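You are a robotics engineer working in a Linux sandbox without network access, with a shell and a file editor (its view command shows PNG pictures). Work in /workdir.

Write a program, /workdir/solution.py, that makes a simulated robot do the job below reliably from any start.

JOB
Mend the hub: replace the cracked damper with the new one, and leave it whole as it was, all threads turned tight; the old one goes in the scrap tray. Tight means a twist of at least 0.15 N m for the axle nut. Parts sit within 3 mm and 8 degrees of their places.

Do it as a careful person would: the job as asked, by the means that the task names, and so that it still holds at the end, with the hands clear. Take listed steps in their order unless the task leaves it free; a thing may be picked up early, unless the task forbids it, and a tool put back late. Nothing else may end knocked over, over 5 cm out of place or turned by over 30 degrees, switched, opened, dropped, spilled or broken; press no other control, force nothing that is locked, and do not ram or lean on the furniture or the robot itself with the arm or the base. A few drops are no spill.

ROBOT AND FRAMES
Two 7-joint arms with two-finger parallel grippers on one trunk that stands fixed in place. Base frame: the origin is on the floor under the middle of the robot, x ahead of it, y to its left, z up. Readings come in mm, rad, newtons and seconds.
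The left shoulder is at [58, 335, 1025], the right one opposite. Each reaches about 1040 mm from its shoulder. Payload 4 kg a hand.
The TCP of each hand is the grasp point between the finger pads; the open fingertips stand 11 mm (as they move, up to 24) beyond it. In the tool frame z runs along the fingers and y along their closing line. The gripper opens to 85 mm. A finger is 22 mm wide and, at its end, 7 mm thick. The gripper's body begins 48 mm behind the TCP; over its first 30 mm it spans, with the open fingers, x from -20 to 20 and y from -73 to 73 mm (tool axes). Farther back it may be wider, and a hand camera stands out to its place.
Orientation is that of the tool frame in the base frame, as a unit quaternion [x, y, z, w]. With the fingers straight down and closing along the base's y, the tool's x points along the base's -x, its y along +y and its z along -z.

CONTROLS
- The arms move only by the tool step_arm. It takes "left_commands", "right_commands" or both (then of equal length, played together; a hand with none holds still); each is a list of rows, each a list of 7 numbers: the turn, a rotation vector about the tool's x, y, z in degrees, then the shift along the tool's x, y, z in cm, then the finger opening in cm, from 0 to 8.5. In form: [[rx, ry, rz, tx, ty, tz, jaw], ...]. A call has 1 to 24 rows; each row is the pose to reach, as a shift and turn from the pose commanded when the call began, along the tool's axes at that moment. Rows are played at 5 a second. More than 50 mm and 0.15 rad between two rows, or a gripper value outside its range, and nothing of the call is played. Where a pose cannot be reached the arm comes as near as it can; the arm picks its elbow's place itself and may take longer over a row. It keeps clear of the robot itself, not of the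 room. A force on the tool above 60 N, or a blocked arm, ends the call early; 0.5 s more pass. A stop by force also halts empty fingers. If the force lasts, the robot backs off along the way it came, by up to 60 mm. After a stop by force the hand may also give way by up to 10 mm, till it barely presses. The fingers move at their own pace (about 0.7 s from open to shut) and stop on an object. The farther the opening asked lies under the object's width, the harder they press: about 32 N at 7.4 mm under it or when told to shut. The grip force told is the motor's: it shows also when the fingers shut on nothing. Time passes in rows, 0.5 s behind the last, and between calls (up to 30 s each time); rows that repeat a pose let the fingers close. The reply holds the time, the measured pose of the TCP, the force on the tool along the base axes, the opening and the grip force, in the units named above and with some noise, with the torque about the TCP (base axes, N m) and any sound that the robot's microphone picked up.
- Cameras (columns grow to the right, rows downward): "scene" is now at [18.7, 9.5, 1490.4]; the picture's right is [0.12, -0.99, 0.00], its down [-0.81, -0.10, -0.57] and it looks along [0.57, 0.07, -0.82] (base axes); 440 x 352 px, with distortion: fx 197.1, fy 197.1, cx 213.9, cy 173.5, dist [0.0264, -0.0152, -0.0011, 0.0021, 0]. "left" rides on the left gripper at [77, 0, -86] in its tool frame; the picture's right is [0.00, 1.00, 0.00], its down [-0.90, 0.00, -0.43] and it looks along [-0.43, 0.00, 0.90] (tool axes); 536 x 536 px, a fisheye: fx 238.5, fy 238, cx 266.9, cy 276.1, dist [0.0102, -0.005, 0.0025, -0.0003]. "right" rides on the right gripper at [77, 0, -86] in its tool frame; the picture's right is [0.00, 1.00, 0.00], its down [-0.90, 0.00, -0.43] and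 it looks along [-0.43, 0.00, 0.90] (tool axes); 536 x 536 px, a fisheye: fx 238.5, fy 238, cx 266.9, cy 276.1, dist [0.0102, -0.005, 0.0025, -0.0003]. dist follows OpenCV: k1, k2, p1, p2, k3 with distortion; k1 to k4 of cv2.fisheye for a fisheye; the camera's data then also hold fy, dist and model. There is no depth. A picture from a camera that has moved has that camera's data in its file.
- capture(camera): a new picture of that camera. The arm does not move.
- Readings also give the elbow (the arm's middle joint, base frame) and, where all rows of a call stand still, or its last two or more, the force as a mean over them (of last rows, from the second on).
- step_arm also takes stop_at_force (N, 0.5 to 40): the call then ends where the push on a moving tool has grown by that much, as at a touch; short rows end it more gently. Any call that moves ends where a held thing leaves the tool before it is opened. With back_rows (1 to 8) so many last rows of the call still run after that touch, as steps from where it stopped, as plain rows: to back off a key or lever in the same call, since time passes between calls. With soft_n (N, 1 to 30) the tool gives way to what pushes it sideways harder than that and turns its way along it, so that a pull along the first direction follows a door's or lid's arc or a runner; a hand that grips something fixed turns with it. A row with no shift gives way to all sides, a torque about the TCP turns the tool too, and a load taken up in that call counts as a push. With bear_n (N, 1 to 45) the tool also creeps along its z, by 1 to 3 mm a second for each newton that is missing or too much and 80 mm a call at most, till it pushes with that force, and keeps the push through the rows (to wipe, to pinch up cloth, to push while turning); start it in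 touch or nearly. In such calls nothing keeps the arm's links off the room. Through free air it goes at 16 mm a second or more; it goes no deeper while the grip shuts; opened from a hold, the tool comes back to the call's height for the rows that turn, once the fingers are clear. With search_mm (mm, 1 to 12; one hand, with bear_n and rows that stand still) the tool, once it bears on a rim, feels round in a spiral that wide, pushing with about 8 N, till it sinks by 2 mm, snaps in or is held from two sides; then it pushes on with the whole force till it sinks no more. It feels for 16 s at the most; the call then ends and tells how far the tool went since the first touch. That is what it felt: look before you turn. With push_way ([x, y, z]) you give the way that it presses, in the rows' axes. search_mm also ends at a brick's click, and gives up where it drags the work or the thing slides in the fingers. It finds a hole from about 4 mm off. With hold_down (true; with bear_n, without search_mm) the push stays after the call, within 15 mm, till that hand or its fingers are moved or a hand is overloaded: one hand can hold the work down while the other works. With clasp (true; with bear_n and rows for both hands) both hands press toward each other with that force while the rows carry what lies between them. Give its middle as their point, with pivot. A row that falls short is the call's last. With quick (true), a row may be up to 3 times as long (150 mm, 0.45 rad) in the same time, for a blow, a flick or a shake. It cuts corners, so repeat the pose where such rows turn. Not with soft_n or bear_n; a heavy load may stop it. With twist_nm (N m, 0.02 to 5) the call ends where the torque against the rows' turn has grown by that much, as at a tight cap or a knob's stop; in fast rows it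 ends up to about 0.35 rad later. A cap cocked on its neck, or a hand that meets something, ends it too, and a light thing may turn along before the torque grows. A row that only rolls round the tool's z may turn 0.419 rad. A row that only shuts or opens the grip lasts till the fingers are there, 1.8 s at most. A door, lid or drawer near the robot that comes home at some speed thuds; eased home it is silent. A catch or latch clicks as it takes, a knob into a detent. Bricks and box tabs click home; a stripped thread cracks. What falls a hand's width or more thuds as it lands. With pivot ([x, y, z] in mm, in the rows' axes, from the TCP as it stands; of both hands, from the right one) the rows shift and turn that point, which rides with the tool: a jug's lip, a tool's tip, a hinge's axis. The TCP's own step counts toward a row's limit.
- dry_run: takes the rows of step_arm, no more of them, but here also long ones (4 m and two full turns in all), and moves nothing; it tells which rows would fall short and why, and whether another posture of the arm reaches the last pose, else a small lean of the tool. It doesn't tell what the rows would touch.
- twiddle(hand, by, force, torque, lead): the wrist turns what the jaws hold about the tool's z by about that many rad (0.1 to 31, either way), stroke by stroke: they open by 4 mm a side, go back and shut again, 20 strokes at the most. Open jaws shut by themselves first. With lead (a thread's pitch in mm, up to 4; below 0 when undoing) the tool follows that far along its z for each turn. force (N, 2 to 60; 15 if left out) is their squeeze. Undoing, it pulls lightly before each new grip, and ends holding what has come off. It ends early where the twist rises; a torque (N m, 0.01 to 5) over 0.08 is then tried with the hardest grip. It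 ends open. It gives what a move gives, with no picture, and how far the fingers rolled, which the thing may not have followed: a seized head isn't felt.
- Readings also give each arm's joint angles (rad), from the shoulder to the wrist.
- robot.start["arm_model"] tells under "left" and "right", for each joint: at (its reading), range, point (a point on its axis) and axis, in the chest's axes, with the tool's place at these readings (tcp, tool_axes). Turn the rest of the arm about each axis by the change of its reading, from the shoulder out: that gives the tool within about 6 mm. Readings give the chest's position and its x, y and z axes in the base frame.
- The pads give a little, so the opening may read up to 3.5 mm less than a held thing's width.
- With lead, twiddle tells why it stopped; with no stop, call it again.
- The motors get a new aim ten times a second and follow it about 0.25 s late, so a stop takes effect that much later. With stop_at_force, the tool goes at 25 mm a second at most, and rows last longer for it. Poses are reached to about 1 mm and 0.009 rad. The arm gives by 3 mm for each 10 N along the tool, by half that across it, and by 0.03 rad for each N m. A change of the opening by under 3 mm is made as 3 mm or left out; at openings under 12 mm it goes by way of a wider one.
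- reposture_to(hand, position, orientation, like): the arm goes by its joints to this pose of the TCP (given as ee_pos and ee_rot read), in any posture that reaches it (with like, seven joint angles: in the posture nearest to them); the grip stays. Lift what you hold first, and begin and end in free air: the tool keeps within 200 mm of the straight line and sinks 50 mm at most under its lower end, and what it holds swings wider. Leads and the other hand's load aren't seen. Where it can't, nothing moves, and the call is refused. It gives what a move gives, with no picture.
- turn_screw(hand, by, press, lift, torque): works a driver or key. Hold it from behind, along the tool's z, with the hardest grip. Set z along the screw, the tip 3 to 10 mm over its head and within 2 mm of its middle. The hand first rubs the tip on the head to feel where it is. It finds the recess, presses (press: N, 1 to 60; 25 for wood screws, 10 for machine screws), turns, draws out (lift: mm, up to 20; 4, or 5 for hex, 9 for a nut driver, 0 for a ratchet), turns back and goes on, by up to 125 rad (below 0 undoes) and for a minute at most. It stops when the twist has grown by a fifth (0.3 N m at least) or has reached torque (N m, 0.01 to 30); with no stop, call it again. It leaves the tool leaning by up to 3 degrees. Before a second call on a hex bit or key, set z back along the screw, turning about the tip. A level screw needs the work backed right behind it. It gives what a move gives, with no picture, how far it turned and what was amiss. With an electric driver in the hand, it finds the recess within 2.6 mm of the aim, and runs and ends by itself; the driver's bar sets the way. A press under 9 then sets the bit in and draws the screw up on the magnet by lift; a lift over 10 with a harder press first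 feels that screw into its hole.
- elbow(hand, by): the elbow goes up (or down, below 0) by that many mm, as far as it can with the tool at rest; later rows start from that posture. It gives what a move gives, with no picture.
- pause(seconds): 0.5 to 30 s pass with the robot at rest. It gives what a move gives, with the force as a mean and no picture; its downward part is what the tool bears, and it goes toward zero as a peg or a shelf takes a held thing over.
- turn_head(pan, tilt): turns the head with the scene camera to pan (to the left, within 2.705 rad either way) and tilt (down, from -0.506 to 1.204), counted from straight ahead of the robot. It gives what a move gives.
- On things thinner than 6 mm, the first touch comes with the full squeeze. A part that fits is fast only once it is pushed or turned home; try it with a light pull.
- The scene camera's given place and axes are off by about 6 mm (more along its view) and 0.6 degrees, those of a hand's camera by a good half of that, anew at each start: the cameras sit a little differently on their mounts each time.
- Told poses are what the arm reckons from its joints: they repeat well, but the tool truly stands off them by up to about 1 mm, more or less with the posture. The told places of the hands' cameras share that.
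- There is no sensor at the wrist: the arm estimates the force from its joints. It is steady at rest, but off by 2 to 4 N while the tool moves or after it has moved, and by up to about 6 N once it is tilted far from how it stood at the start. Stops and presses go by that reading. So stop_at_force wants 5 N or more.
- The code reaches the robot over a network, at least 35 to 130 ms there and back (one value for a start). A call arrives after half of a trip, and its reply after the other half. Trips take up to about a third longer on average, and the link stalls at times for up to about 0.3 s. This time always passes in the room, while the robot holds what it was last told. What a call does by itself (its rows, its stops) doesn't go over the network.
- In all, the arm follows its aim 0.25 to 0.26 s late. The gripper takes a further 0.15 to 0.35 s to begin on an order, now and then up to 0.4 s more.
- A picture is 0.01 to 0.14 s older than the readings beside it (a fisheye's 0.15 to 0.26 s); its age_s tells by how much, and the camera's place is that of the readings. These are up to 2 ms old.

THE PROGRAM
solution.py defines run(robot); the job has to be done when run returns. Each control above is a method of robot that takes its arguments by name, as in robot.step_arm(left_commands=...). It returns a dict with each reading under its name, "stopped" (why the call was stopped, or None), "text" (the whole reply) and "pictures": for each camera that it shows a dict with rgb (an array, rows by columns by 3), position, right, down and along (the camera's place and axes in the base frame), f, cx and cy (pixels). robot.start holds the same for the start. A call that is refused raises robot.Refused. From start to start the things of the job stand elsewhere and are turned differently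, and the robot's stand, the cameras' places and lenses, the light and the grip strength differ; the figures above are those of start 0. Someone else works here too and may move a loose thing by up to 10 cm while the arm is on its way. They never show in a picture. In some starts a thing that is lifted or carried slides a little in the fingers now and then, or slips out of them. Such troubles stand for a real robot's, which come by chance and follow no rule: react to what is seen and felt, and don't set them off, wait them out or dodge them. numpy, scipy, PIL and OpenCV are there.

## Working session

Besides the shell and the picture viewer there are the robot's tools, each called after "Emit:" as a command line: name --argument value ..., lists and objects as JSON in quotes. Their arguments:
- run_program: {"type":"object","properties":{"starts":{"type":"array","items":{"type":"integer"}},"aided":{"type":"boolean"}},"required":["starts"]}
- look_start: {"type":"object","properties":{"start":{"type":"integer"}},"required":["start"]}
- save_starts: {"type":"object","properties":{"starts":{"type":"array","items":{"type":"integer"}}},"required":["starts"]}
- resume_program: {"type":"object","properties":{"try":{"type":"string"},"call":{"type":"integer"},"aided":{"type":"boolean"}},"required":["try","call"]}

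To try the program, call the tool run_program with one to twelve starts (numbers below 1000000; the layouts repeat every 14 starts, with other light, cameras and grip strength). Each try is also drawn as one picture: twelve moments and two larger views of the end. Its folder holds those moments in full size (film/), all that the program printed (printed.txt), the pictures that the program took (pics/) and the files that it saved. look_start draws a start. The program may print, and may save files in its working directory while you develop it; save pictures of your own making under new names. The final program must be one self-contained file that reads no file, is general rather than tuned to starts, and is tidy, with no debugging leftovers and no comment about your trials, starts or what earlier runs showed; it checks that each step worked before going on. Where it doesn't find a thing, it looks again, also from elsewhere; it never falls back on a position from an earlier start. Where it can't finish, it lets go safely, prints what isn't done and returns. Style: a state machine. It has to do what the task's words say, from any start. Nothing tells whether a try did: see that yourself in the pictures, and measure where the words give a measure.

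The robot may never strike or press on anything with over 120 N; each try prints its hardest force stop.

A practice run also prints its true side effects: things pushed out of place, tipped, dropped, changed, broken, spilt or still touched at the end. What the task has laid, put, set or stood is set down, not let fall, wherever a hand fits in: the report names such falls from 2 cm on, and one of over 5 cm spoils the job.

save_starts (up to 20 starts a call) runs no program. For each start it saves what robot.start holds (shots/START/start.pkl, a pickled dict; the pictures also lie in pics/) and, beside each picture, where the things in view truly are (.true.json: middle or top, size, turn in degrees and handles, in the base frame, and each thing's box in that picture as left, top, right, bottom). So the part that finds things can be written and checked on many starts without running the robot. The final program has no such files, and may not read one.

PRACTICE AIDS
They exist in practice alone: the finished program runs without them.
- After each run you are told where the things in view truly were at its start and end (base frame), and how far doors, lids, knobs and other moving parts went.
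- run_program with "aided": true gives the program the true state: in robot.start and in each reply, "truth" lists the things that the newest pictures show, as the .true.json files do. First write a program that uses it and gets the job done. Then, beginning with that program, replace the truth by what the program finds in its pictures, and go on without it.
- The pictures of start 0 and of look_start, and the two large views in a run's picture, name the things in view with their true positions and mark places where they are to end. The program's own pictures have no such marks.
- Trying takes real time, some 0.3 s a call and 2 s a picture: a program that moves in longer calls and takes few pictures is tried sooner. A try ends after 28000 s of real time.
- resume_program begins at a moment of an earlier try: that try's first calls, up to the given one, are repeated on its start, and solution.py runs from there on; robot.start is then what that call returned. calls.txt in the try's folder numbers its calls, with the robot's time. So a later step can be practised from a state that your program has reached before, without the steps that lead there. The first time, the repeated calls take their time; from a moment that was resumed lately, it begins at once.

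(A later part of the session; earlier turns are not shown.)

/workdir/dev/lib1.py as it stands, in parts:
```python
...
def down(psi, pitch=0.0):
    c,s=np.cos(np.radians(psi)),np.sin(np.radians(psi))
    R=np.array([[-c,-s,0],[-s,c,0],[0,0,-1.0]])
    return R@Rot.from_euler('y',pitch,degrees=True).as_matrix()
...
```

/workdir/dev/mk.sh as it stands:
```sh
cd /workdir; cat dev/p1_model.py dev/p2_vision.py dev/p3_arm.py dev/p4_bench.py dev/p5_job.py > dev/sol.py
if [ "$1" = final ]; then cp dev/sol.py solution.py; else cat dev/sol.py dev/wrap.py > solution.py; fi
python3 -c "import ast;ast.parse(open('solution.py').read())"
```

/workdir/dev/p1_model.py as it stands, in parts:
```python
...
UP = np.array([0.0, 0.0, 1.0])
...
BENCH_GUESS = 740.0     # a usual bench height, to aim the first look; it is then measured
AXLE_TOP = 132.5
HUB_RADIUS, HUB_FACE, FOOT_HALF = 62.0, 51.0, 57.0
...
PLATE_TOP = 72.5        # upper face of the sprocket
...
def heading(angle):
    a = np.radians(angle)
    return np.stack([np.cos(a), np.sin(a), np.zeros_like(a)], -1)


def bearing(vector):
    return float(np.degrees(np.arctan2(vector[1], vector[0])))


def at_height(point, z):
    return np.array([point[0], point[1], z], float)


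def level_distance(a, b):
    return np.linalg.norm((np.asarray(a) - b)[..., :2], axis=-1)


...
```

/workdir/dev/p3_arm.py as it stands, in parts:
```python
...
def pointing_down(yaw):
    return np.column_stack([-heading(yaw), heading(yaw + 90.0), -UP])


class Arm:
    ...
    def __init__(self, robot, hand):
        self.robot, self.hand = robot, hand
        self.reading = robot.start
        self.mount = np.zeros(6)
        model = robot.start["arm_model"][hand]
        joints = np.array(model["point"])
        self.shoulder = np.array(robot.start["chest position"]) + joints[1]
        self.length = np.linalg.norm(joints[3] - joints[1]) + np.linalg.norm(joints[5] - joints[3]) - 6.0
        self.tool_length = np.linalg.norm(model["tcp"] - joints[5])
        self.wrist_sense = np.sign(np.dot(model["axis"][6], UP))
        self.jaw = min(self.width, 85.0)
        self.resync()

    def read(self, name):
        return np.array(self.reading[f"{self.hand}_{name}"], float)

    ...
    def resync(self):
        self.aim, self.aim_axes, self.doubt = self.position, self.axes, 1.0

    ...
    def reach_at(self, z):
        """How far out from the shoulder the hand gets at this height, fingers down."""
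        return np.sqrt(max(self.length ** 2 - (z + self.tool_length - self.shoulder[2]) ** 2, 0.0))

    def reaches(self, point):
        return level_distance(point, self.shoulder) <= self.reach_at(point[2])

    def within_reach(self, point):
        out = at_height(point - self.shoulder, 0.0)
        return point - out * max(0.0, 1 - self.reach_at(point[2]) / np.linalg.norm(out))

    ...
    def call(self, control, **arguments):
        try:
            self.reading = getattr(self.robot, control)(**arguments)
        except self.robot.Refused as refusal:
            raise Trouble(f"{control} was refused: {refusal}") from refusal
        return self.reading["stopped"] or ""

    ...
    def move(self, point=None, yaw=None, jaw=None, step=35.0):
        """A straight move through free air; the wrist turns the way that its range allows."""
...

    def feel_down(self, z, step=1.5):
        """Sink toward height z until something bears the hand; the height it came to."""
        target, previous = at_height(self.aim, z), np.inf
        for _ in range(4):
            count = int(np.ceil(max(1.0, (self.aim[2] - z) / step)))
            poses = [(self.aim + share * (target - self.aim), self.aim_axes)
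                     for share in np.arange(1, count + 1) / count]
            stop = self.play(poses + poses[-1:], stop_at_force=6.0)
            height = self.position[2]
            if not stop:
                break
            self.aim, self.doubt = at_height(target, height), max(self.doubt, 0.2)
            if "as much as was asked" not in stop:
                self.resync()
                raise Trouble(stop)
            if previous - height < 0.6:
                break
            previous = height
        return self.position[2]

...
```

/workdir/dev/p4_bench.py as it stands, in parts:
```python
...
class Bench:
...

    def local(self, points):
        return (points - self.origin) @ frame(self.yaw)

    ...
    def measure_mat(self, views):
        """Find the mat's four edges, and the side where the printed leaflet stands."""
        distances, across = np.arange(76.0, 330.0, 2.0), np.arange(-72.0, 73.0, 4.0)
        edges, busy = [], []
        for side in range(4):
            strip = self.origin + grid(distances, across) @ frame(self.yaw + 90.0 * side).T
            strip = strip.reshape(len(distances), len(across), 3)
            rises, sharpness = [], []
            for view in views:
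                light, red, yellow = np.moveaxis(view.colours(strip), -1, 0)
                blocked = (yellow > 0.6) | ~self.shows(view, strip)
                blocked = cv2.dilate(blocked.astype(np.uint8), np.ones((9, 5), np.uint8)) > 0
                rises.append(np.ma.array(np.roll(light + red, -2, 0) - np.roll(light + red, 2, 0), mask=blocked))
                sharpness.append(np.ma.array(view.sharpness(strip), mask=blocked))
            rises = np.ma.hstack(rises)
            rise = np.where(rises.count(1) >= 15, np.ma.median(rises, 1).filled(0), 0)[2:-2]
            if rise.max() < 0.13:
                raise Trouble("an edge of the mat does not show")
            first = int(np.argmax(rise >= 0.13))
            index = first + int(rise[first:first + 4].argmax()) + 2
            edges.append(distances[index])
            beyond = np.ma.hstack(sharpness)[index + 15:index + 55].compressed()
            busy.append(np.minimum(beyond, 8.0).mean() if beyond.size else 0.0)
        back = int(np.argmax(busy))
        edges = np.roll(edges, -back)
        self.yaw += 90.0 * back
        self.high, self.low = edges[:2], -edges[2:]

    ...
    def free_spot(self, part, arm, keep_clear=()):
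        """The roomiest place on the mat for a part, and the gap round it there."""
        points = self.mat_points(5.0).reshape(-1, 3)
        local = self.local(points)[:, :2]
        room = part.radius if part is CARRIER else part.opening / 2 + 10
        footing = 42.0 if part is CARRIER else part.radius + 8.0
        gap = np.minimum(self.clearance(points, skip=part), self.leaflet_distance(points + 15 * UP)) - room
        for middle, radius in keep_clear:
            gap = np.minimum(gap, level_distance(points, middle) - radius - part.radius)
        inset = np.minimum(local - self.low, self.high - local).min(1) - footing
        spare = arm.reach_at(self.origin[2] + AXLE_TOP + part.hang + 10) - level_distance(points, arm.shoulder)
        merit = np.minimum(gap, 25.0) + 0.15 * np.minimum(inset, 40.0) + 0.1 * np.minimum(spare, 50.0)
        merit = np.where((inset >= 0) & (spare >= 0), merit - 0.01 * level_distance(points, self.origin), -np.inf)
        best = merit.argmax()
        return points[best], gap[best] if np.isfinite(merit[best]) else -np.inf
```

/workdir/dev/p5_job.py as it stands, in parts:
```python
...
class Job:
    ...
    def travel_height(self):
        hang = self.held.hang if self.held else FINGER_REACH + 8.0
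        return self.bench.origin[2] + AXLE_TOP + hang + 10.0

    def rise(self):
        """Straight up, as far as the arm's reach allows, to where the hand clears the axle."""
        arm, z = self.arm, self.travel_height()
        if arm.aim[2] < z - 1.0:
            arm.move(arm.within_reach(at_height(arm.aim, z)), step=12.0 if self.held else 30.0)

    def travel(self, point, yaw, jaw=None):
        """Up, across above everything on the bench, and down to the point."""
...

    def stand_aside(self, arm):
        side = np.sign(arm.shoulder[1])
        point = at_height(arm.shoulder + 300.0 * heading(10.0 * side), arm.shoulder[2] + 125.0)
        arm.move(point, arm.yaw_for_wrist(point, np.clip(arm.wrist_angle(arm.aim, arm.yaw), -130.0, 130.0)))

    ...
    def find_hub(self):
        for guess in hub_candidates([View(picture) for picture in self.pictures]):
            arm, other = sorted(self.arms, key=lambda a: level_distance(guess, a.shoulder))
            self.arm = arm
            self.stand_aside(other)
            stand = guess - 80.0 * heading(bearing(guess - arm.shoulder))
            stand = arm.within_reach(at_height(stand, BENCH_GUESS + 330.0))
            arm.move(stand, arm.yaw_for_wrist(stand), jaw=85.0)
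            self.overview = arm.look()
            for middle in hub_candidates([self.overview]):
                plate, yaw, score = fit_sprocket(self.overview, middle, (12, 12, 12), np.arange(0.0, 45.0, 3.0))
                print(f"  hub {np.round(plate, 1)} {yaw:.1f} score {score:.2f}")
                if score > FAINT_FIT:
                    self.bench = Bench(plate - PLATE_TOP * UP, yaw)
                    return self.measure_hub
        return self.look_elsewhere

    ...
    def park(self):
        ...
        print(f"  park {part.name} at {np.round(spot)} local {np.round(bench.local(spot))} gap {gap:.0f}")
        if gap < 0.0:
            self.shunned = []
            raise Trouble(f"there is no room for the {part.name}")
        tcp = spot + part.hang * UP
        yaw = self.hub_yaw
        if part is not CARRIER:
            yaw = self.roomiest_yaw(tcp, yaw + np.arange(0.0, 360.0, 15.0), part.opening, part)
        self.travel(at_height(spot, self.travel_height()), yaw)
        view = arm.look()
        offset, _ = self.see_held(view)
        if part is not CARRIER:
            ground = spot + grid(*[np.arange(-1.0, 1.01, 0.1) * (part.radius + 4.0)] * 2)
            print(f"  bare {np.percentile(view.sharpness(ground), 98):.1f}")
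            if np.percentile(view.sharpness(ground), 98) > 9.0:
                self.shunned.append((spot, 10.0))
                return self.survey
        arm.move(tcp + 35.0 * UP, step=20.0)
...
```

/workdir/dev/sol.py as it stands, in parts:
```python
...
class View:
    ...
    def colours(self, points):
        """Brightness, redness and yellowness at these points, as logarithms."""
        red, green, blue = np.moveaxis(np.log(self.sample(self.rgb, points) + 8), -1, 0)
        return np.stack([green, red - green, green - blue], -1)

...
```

View /workdir/dev/o.png

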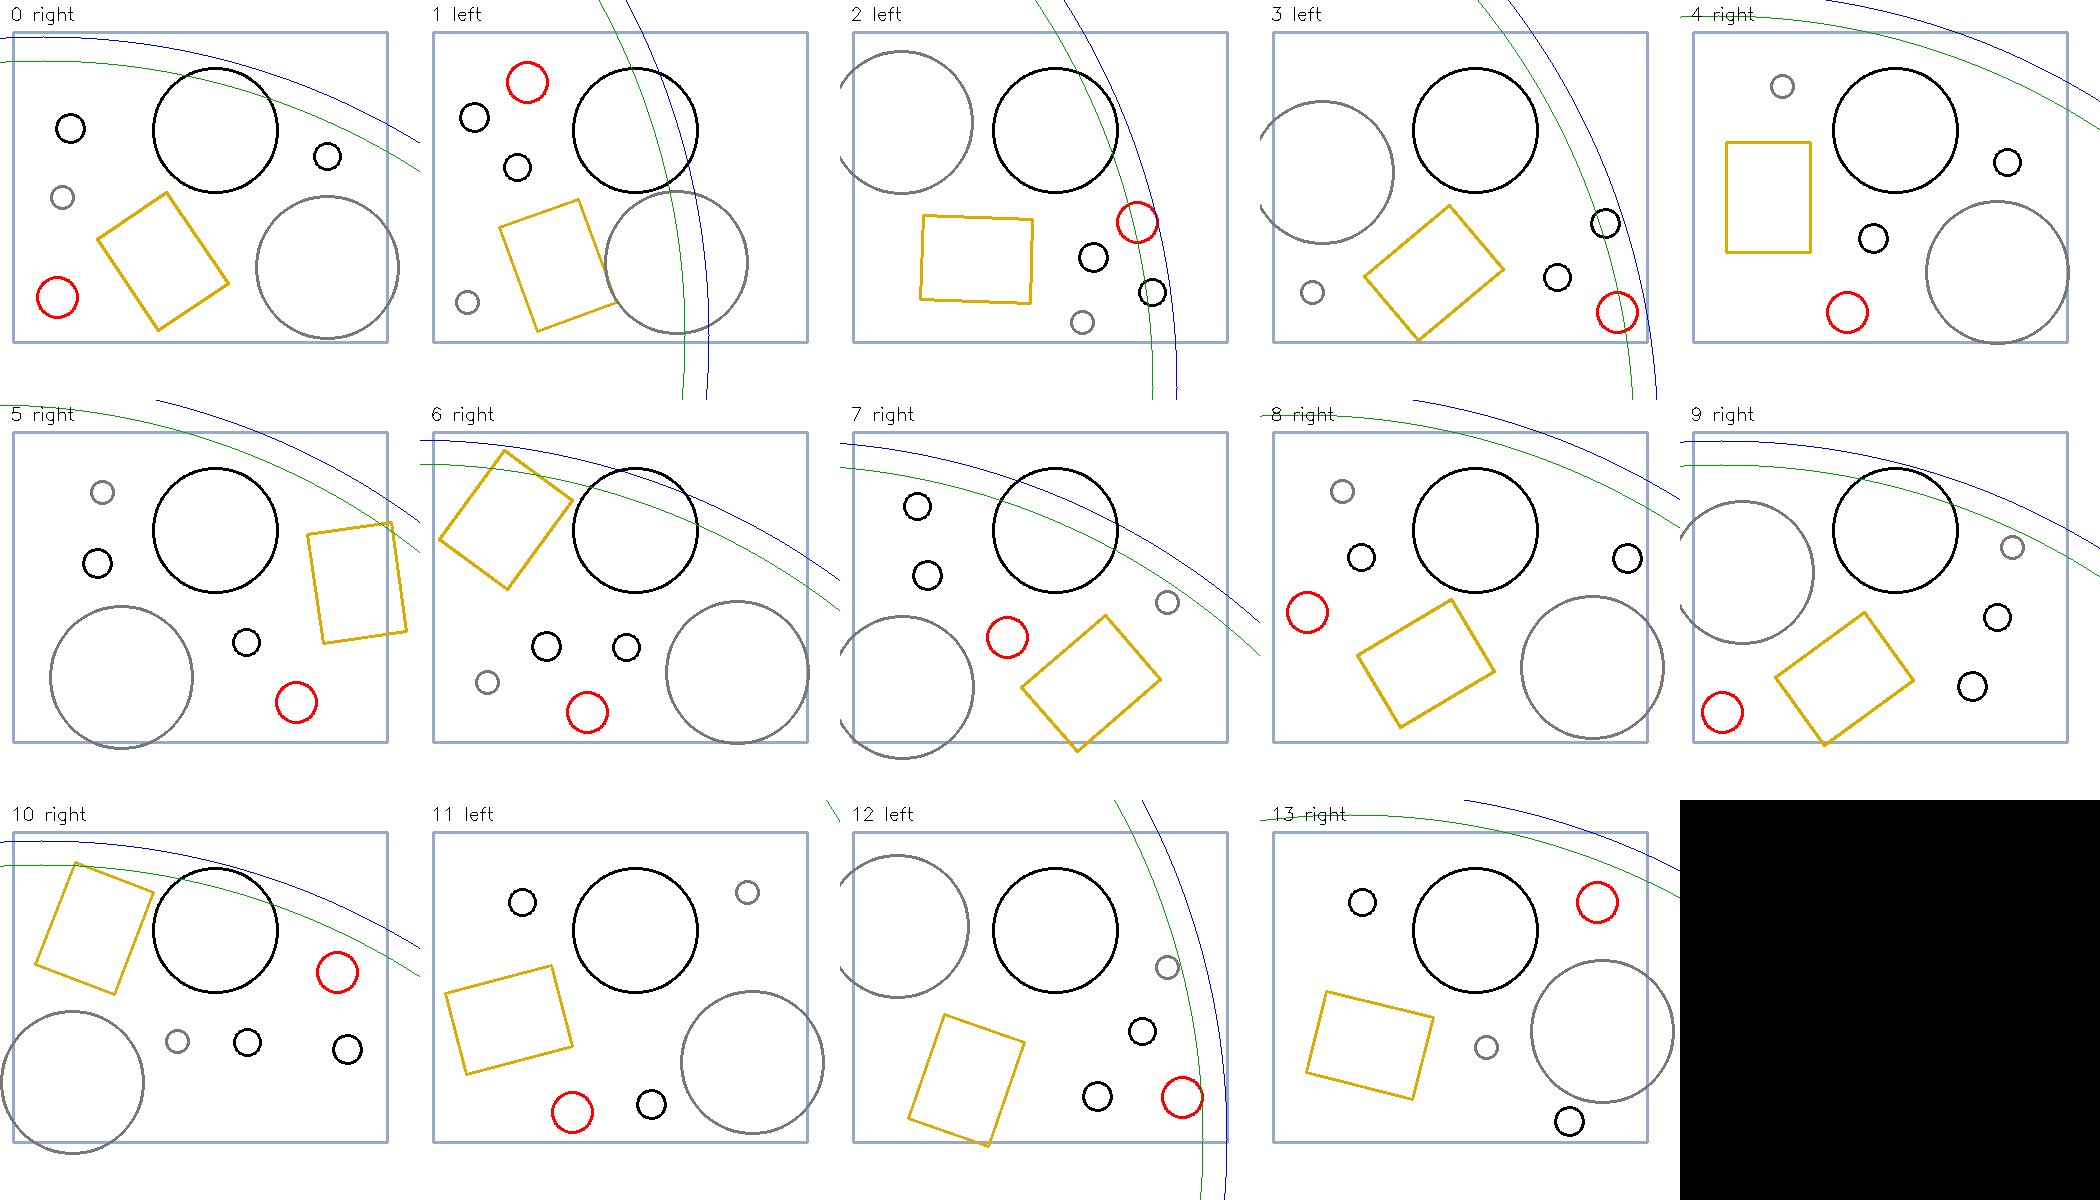

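```bash
cd /workdir; cat > dev/ed.py <<'E'
def sub(f,*pairs):
    p='/workdir/dev/'+f; s=open(p).read()
    for a,b in zip(pairs[::2],pairs[1::2]):
        assert s.count(a)==1,(f,s.count(a),a)
        s=s.replace(a,b)
    open(p,'w').write(s)
E
cat > dev/e6.py <<'E'
from ed import sub
sub('p1_model.py','AXLE_TOP = 132.5','AXLE_TOP = 134.0')
sub('p4_bench.py',
'''                light, red, yellow = np.moveaxis(view.colours(strip), -1, 0)
''','''                _, red, yellow = np.moveaxis(view.colours(strip), -1, 0)
''',
'np.roll(light + red, -2, 0) - np.roll(light + red, 2, 0)','np.roll(red + yellow, -2, 0) - np.roll(red + yellow, 2, 0)',
'rise.max() < 0.13','rise.max() < 0.09','rise >= 0.13','rise >= 0.09',
'arm.reach_at(self.origin[2] + AXLE_TOP + part.hang + 10)','arm.reach_at(self.hover_height(part))',
'''    def local(self, points):''','''    def hover_height(self, part):
        """From this height of the TCP a part goes straight down to the bench."""
        return self.origin[2] + PLATE_TOP + part.hang

    def local(self, points):''')
sub('p3_arm.py',
'''        self.wrist_sense = np.sign(np.dot(model["axis"][6], UP))
''','''        self.shoulder_sense = np.sign(np.dot(model["axis"][0], UP))
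        self.wrist_sense = np.sign(np.dot(model["axis"][6], UP))
''',
'''    def reaches(self, point):''','''    def ceiling_at(self, point):
        """How high the hand gets above this point, fingers down."""
        rise = np.sqrt(max(self.length ** 2 - level_distance(point, self.shoulder) ** 2, 0.0))
        return self.shoulder[2] + rise - self.tool_length

    def reaches(self, point):''',
'''    def feel_down(self''','''    def take_posture(self, point):
        """Go to the point with the elbow up and the shoulder and wrist joints in mid-range."""
        out = bearing(point - self.shoulder)
        like = [self.shoulder_sense * np.radians(out), 0.1, 0.0, 1.5, 0.0, 1.55, 0.0]
        self.call("reposture_to", hand=self.hand, position=point.tolist(), like=like,
                  orientation=Rotation.from_matrix(pointing_down(out + 180.0)).as_quat().tolist())
        self.resync()

    def feel_down(self''')
sub('p5_job.py',
'''        if arm.aim[2] < z - 1.0:
            arm.move(arm.within_reach(at_height(arm.aim, z)), step=12.0 if self.held else 30.0)
''','''        for height in (min(z, arm.ceiling_at(arm.aim)), z):
            if arm.aim[2] < height - 1.0:
                arm.move(arm.within_reach(at_height(arm.aim, height)), step=12.0 if self.held else 30.0)
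''',
'''    def stand_aside(self, arm):
        side = np.sign(arm.shoulder[1])
        point = at_height(arm.shoulder + 300.0 * heading(10.0 * side), arm.shoulder[2] + 125.0)
''','''    def stand_aside(self, arm):
        point = arm.home
''',
'''            self.stand_aside(other)
            stand =''','''            self.stand_aside(other)
            arm.take_posture(arm.home)
            stand =''',
'''        self.travel(at_height(spot, self.travel_height()), yaw)
        view''','''        self.travel(at_height(spot, bench.hover_height(part)), yaw)
        view''')
sub('p3_arm.py','''        self.length =''','''        self.home = self.shoulder + 300.0 * heading(10.0 * np.sign(self.shoulder[1])) + 125.0 * UP
        self.length =''')
E
cd dev; python3 e6.py; cd ..; sh dev/mk.sh; python3 dev/t3.py
```

```text
0 right 46 [(-27, -112, 24), (-67, 153, 25), (-167, 158, 27), (-137, -112, 26)]
1 left 18 [(-37, 118, 22), (-172, 168, 26), (48, 108, 12), (-142, -62, 14)]
2 left 45 [(-102, -102, 25), (-172, -92, 25), (-182, -17, 5), (8, 153, 20)]
3 left 76 [(-147, -82, 25), (-162, 163, 25), (-22, -117, 19), (-42, 153, 25)]
4 right 89 [(-32, -112, 25), (43, 113, 25), (-182, 48, 26), (-142, -102, 25)]
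5 right 83 [(-112, -32, 25), (38, 113, 26), (-172, -82, 26), (-147, 93, 26)]
6 right 28 [(-117, 8, 26), (-152, 148, 25), (-27, -122, 25), (-142, -102, 25)]
7 right 9 [(23, 133, 25), (-72, -112, 26), (-107, 48, 8), (-157, 153, 25)]
8 right 90 [(-27, 113, 25), (38, 133, 25), (-82, 168, 27), (-137, -117, 26)]
9 right 42 [(-32, -112, 25), (-102, -122, 26), (-182, 173, 26), (-42, 153, 25)]
10 right 43 [(-112, -32, 25), (-37, -112, 25), (-157, 28, 24), (-152, 148, 27)]
11 left 231 [(28, 113, 25), (38, -112, 25), (-182, 63, 25), (-132, -117, 24)]
12 left 109 [(-102, -87, 25), (-37, -112, 25), (-167, -127, 25), (3, 158, 25)]
13 right 102 [(28, 113, 25), (-117, -12, 26), (28, -122, 25), (-102, -127, 10)]
```

Emit:
run_program --starts '[0,5,3,1]' --aided true

```text
start 0: the program ran to its end; ended at 673 s after 255 calls; force stops 0; side effects: none; picture: runs/015_start0/film.png
truly, at the start (base frame, mm): damper middle [526.0, 91.0, 752.0], turned -132.0 degrees; sprocket carrier middle [627.0, -12.0, 809.0], turned -45.0 degrees; dust shield middle [627.0, -12.0, 835.0], turned -45.0 degrees; axle spacer middle [627.0, -12.0, 850.0], turned -45.0 degrees; axle nut middle [627.0, -12.0, 866.0], turned -45.0 degrees; scrap tray top [497.0, -68.0, 744.0], turned 79.0 degrees; scrap tray middle [497.0, -68.0, 753.0], turned 79.0 degrees
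truly, at the end (base frame, mm): damper middle [594.0, -13.0, 790.0], turned 169.0 degrees; sprocket carrier middle [627.0, -13.0, 809.0], turned -45.0 degrees; dust shield middle [653.0, 46.0, 819.0], turned 136.0 degrees; axle spacer middle [408.0, -22.0, 749.0], turned -45.0 degrees; axle nut middle [688.0, -110.0, 747.0], turned -120.0 degrees; cracked damper middle [499.0, -67.0, 756.0], turned 35.0 degrees; scrap tray top [498.0, -67.0, 744.0], turned 79.0 degrees
axle spacer': [409.0, -21.0, 740.0], 'dust shield': [902.0, -125.0, 740.0]}
[169] park sprocket carrier
  park sprocket carrier at [ 610. -188.  740.] local [-137. -112.    0.] gap 26
  held sprocket carrier: [-0.3  0.3  0.6] yaw 0.3 score 0.47
  rest 0.1
  see sprocket carrier: [ 610.9 -187.8  739.9] yaw 45.3 score 0.70 steel
[179] find_cracked cracked damper
  damper [0.6 0.4 0. ] score 0.66 red 0.02 steel
  damper [0.4 0.4 0. ] score 0.66 red 0.02 dark
  damper [0.4 0.4 0. ] score 0.59 red 0.02 dark
  damper [0.4 0.6 0. ] score 0.59 red 0.21 brown
[182] take_off cracked damper
[188] scrap cracked damper
  held cracked damper: [-0.6 -0.6  0. ] yaw 0.0 score 0.34
  tray (array([498.79049683, -65.41636276, 739.9003227 ]), np.float64(81.8491439819336))
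  see cracked damper: [499.8 -65.  743.9] yaw None score 0.54 brown
[197] fetch new damper
  see new damper: [527.4  91.8 739.9] yaw None score 0.57 dark
[206] fit new damper
  held new damper: [-1.2  1.4  0. ] yaw 0.0 score 0.32
  entry 3.2
  !! 212 ['the right tool went since the first touch: [3.3, -3.5, -13.3]', 'stopped in row 2 (right hand): it sank and bears again, or is held from two sides; the commanded pose is now the measured one']
  search -10.7 [ 3.2 -3.5  2.3]
  home 2.3 [0.5 0.2 1.9]
  see new damper: [594.5 -11.6 782.7] yaw None score 0.29 steel
[217] fetch sprocket carrier
  see sprocket carrier: [ 611.1 -187.8  739.9] yaw 45.3 score 0.69 steel
  !! 227 ['stopped in row 4 (right hand): the held thing left the tool; the commanded pose is now the measured one']
fetch: stopped in row 4 (right hand): the held thing left the tool; the commanded pose is now the measured one
[227] recover sprocket carrier
[228] survey sprocket carrier
  stock (array([500.30715942, -65.51446533, 739.9003227 ]), np.float64(78.8491439819336)) {'axle nut': [690.0, -110.0, 740.0], 'axle spacer': [409.0, -21.0, 740.0], 'dust shield': [902.0, -125.0, 740.0], 'sprocket carrier': [614.0, -188.0, 740.0]}
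[234] fetch sprocket carrier
  see sprocket carrier: [ 613.4 -188.7  739.9] yaw 43.7 score 0.66 steel
[243] fit sprocket carrier
  held sprocket carrier: [-0.7  0.   0.3] yaw 0.0 score 0.44
  entry -5.9
  home 1.1 [ 1.7 -0.2 -2.7]
  see sprocket carrier: [627.5 -11.5 788.4] yaw 45.3 score 0.64 steel
[253] fetch dust shield
fetch: that place is out of reach
Not done: {'sprocket carrier': 'hub', 'dust shield': 'bench', 'axle spacer': 'bench', 'axle nut': 'bench', 'cracked damper': 'tray', 'new damper': 'hub'}
calls 255 real 321

start 5: the program ran to its end; ended at 1180 s after 499 calls; force stops 0; side effects: rh shield is still touched; picture: runs/015_start5/film.png
truly, at the start (base frame, mm): damper middle [520.0, -24.0, 752.0], turned 35.0 degrees; sprocket carrier middle [627.0, -83.0, 809.0], turned -45.0 degrees; dust shield middle [627.0, -83.0, 835.0], turned -45.0 degrees; axle nut middle [627.0, -83.0, 866.0], turned -45.0 degrees; scrap tray top [690.0, -221.0, 744.0], turned -127.0 degrees
truly, at the end (base frame, mm): damper middle [520.0, -24.0, 752.0], turned 35.0 degrees; sprocket carrier middle [627.0, -83.0, 809.0], turned -45.0 degrees; dust shield middle [360.0, -379.0, 1129.0], turned 153.0 degrees; axle spacer middle [575.0, 24.0, 749.0], turned 15.0 degrees; axle nut middle [571.0, -186.0, 747.0], turned -180.0 degrees; scrap tray top [690.0, -221.0, 744.0], turned -127.0 degrees
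ld at [ 504. -217.  740.] local [-182.   -7.    0.] gap 23
  held dust shield: [-1.  1.  0.] yaw 0.0 score 0.49
  bare 18.3
[441] survey dust shield
  stock (array([ 690.94726562, -219.56866455,  739.79964095]), np.float64(52.51249694824219)) {'new damper': [523.0, -24.0, 740.0], 'axle nut': [572.0, -187.0, 740.0], 'axle spacer': [575.0, 24.0, 740.0]}
[448] park dust shield
  park dust shield at [515.  41. 740.] local [  8. 168.   0.] gap 13
  held dust shield: [-0.   0.6  0. ] yaw 0.0 score 0.43
  bare 19.3
[451] survey dust shield
  stock (array([ 690.99176025, -219.55599976,  739.79964095]), np.float64(53.34483337402344)) {'new damper': [523.0, -24.0, 740.0], 'axle nut': [572.0, -187.0, 740.0], 'axle spacer': [575.0, 24.0, 740.0]}
[458] park dust shield
  park dust shield at [ 737. -126.  740.] local [  48. -107.    0.] gap 10
  held dust shield: [-1.2  0.8  0. ] yaw 0.0 score 0.30
  bare 10.8
[461] survey dust shield
  stock (array([ 689.99157715, -219.77539062,  739.79964095]), np.float64(53.04795455932617)) {'new damper': [523.0, -24.0, 740.0], 'axle nut': [572.0, -187.0, 740.0], 'axle spacer': [575.0, 24.0, 740.0]}
[468] park dust shield
  park dust shield at [ 518. -182.  740.] local [-147.    8.    0.] gap 3
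  held dust shield: [-1.   0.8  0. ] yaw 0.0 score 0.48
  bare 20.1
[471] survey dust shield
  stock (array([ 690.6159668 , -220.65713501,  739.79964095]), np.float64(53.04795455932617)) {'new damper': [523.0, -24.0, 740.0], 'axle nut': [572.0, -187.0, 740.0], 'axle spacer': [575.0, 24.0, 740.0]}
[478] park dust shield
  park dust shield at [ 536. -143.  740.] local [-107.   23.    0.] gap 6
  held dust shield: [-1.   0.6  0. ] yaw 0.0 score 0.45
  bare 21.1
[481] survey dust shield
  stock (array([ 689.43945312, -220.15640259,  739.79964095]), np.float64(53.047977447509766)) {'new damper': [523.0, -24.0, 740.0], 'axle nut': [572.0, -187.0, 740.0], 'axle spacer': [575.0, 24.0, 740.0]}
[488] park dust shield
  park dust shield at [ 475. -189.  740.] local [-182.   33.    0.] gap 10
  held dust shield: [-0.6  0.8  0. ] yaw 0.0 score 0.51
  bare 20.9
[491] survey dust shield
  stock (array([ 690.48840332, -219.32667542,  739.79964095]), np.float64(53.04795455932617)) {'new damper': [523.0, -24.0, 740.0], 'axle nut': [572.0, -187.0, 740.0], 'axle spacer': [575.0, 24.0, 740.0]}
Not done: {'sprocket carrier': 'hub', 'dust shield': 'hand', 'axle spacer': 'bench', 'axle nut': 'bench', 'cracked damper': 'hub', 'new damper': 'bench'}
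calls 499 real 557

start 3: the program ran to its end; ended at 721 s after 267 calls; force stops 0; side effects: rh shield is still touched; picture: runs/015_start3/film.png
truly, at the start (base frame, mm): damper middle [689.0, 7.0, 752.0], turned -107.0 degrees; sprocket carrier middle [663.0, 165.0, 809.0], turned -45.0 degrees; dust shield middle [663.0, 165.0, 835.0], turned -45.0 degrees; axle spacer middle [663.0, 165.0, 850.0], turned -45.0 degrees; axle nut middle [663.0, 165.0, 866.0], turned -45.0 degrees; scrap tray top [533.0, 93.0, 744.0], turned -5.0 degrees; scrap tray middle [533.0, 93.0, 753.0], turned -5.0 degrees
truly, at the end (base frame, mm): damper middle [689.0, 7.0, 752.0], turned -107.0 degrees; sprocket carrier middle [663.0, 165.0, 809.0], turned -45.0 degrees; dust shield middle [359.0, 379.0, 1130.0], turned 149.0 degrees; axle spacer middle [435.0, 165.0, 749.0], turned -30.0 degrees; axle nut middle [618.0, 2.0, 747.0], turned 164.0 degrees; scrap tray top [533.0, 93.0, 744.0], turned -5.0 degrees
mper': [687.0, 13.0, 740.0], 'axle nut': [618.0, 1.0, 740.0], 'axle spacer': [435.0, 164.0, 740.0]}
[214] park dust shield
  park dust shield at [607. 253. 740.] local [ 23. 101.   0.] gap -0
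park: there is no room for the dust shield
[214] recover dust shield
[214] park dust shield
  park dust shield at [733.  68. 740.] local [ -17. -119.    0.] gap 20
  held dust shield: [-0.4  0.   0. ] yaw 0.0 score 0.35
  bare 12.0
[217] survey dust shield
  stock (array([533.58319092,  96.20918274, 740.30019793]), np.float64(175.20639038085938)) {'new damper': [687.0, 13.0, 740.0], 'axle nut': [618.0, 1.0, 740.0], 'axle spacer': [435.0, 164.0, 740.0]}
[225] park dust shield
  park dust shield at [634. -65. 740.] local [-182. -144.    0.] gap 18
  held dust shield: [-0.6 -0.4  0. ] yaw 0.0 score 0.37
  bare 11.5
[228] survey dust shield
  stock (array([534.56433105,  94.28336334, 740.30019793]), np.float64(173.60509490966797)) {'new damper': [687.0, 13.0, 740.0], 'axle nut': [618.0, 1.0, 740.0], 'axle spacer': [435.0, 164.0, 740.0]}
[235] park dust shield
  park dust shield at [627.  55. 740.] local [-102.  -54.    0.] gap 3
  held dust shield: [-1.2 -1.   0. ] yaw 0.0 score 0.41
  bare 13.0
[238] survey dust shield
  stock (array([533.3963623 ,  95.06584167, 740.30019793]), np.float64(175.79103088378906)) {'new damper': [687.0, 13.0, 740.0], 'axle nut': [618.0, 1.0, 740.0], 'axle spacer': [435.0, 164.0, 740.0]}
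[245] park dust shield
  park dust shield at [629. 274. 740.] local [ 53. 101.   0.] gap 6
  held dust shield: [-1.   1.4  0. ] yaw 0.0 score 0.41
  bare 14.2
[248] survey dust shield
  stock (array([533.58319092,  96.20919037, 740.30019793]), np.float64(175.20639038085938)) {'new damper': [687.0, 13.0, 740.0], 'axle nut': [618.0, 1.0, 740.0], 'axle spacer': [435.0, 164.0, 740.0]}
[255] park dust shield
  park dust shield at [601. 303. 740.] local [ 53. 141.   0.] gap 5
  held dust shield: [-1.4  1.2  0. ] yaw 0.0 score 0.44
  bare 16.6
[259] survey dust shield
  stock (array([534.75561523,  95.07616425, 740.30019793]), np.float64(172.79092407226562)) {'new damper': [687.0, 13.0, 740.0], 'axle nut': [618.0, 1.0, 740.0], 'axle spacer': [435.0, 164.0, 740.0]}
[266] park dust shield
  park dust shield at [607. 253. 740.] local [ 23. 101.   0.] gap -0
park: there is no room for the dust shield
Not done: {'sprocket carrier': 'hub', 'dust shield': 'hand', 'axle spacer': 'bench', 'axle nut': 'bench', 'cracked damper': 'hub', 'new damper': 'bench'}
calls 267 real 348

start 1: the program ran to its end; ended at 484 s after 148 calls; force stops 0; side effects: none; picture: runs/015_start1/film.png
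truly, at the start (base frame, mm): damper middle [558.0, 145.0, 752.0], turned -80.0 degrees; sprocket carrier middle [663.0, 23.0, 809.0], turned -45.0 degrees; dust shield middle [663.0, 23.0, 835.0], turned -45.0 degrees; axle nut middle [663.0, 23.0, 866.0], turned -45.0 degrees; scrap tray top [513.0, -18.0, 744.0], turned 65.0 degrees; scrap tray middle [513.0, -18.0, 753.0], turned 65.0 degrees
truly, at the end (base frame, mm): damper middle [558.0, 145.0, 752.0], turned -80.0 degrees; sprocket carrier middle [663.0, 23.0, 809.0], turned -45.0 degrees; dust shield middle [693.0, 44.0, 828.0], turned 49.0 degrees; axle spacer middle [424.0, 22.0, 749.0], turned -45.0 degrees; axle nut middle [560.0, 78.0, 747.0], turned -62.0 degrees; scrap tray top [513.0, -18.0, 744.0], turned 65.0 degrees
dust shield
  park dust shield at [459.  65. 740.] local [-114.  173.    0.] gap 4
  held dust shield: [0.6 1.4 0. ] yaw 0.0 score 0.46
  bare 24.5
[91] survey dust shield
  stock (array([513.15377808, -17.35295105, 739.60038306]), np.float64(64.81798553466797)) {'new damper': [558.0, 147.0, 740.0], 'axle nut': [559.0, 77.0, 740.0], 'axle spacer': [424.0, 21.0, 740.0]}
[98] park dust shield
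  park dust shield at [608. 164. 740.] local [ 61. 138.   0.] gap 1
  held dust shield: [-0.2 -0.6  0. ] yaw 0.0 score 0.43
  bare 18.3
[101] survey dust shield
  stock (array([513.73623657, -18.38858032, 739.60038306]), np.float64(63.63628387451172)) {'new damper': [558.0, 147.0, 740.0], 'axle nut': [559.0, 77.0, 740.0], 'axle spacer': [424.0, 21.0, 740.0]}
[108] park dust shield
  park dust shield at [590. -37. 740.] local [-94.   8.   0.] gap -6
park: there is no room for the dust shield
[108] recover dust shield
[108] park dust shield
  park dust shield at [622. 136. 740.] local [ 51. 108.   0.] gap 13
  held dust shield: [-1.8 -0.4  0. ] yaw 0.0 score 0.39
  bare 16.9
[112] survey dust shield
  !! 118 ['stopped in row 4 (left hand): the held thing left the tool; the commanded pose is now the measured one']
survey: stopped in row 4 (left hand): the held thing left the tool; the commanded pose is now the measured one
[118] recover dust shield
[119] survey dust shield
  stock (array([513.25036621, -17.64667511, 739.60038306]), np.float64(65.39093017578125)) {'new damper': [558.0, 147.0, 740.0], 'axle nut': [559.0, 77.0, 740.0], 'axle spacer': [424.0, 21.0, 740.0], 'dust shield': [933.0, -91.0, 740.0]}
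[125] take_off sprocket carrier
  stock (array([514.16265869, -18.13256836, 739.60038306]), np.float64(66.20549011230469)) {'new damper': [558.0, 147.0, 740.0], 'axle nut': [559.0, 77.0, 740.0], 'axle spacer': [424.0, 21.0, 740.0], 'dust shield': [933.0, -91.0, 740.0]}
take_off: the fingers came down on something at the sprocket carrier
[135] recover sprocket carrier
[136] take_off sprocket carrier
  stock (array([514.26062012, -17.91030121, 739.60038306]), np.float64(66.20550537109375)) {'new damper': [558.0, 147.0, 740.0], 'axle nut': [559.0, 77.0, 740.0], 'axle spacer': [424.0, 21.0, 740.0], 'dust shield': [933.0, -91.0, 740.0]}
take_off: the fingers came down on something at the sprocket carrier
Not done: {'sprocket carrier': 'hub', 'dust shield': 'bench', 'axle spacer': 'bench', 'axle nut': 'bench', 'cracked damper': 'hub', 'new damper': 'bench'}
calls 148 real 219
```

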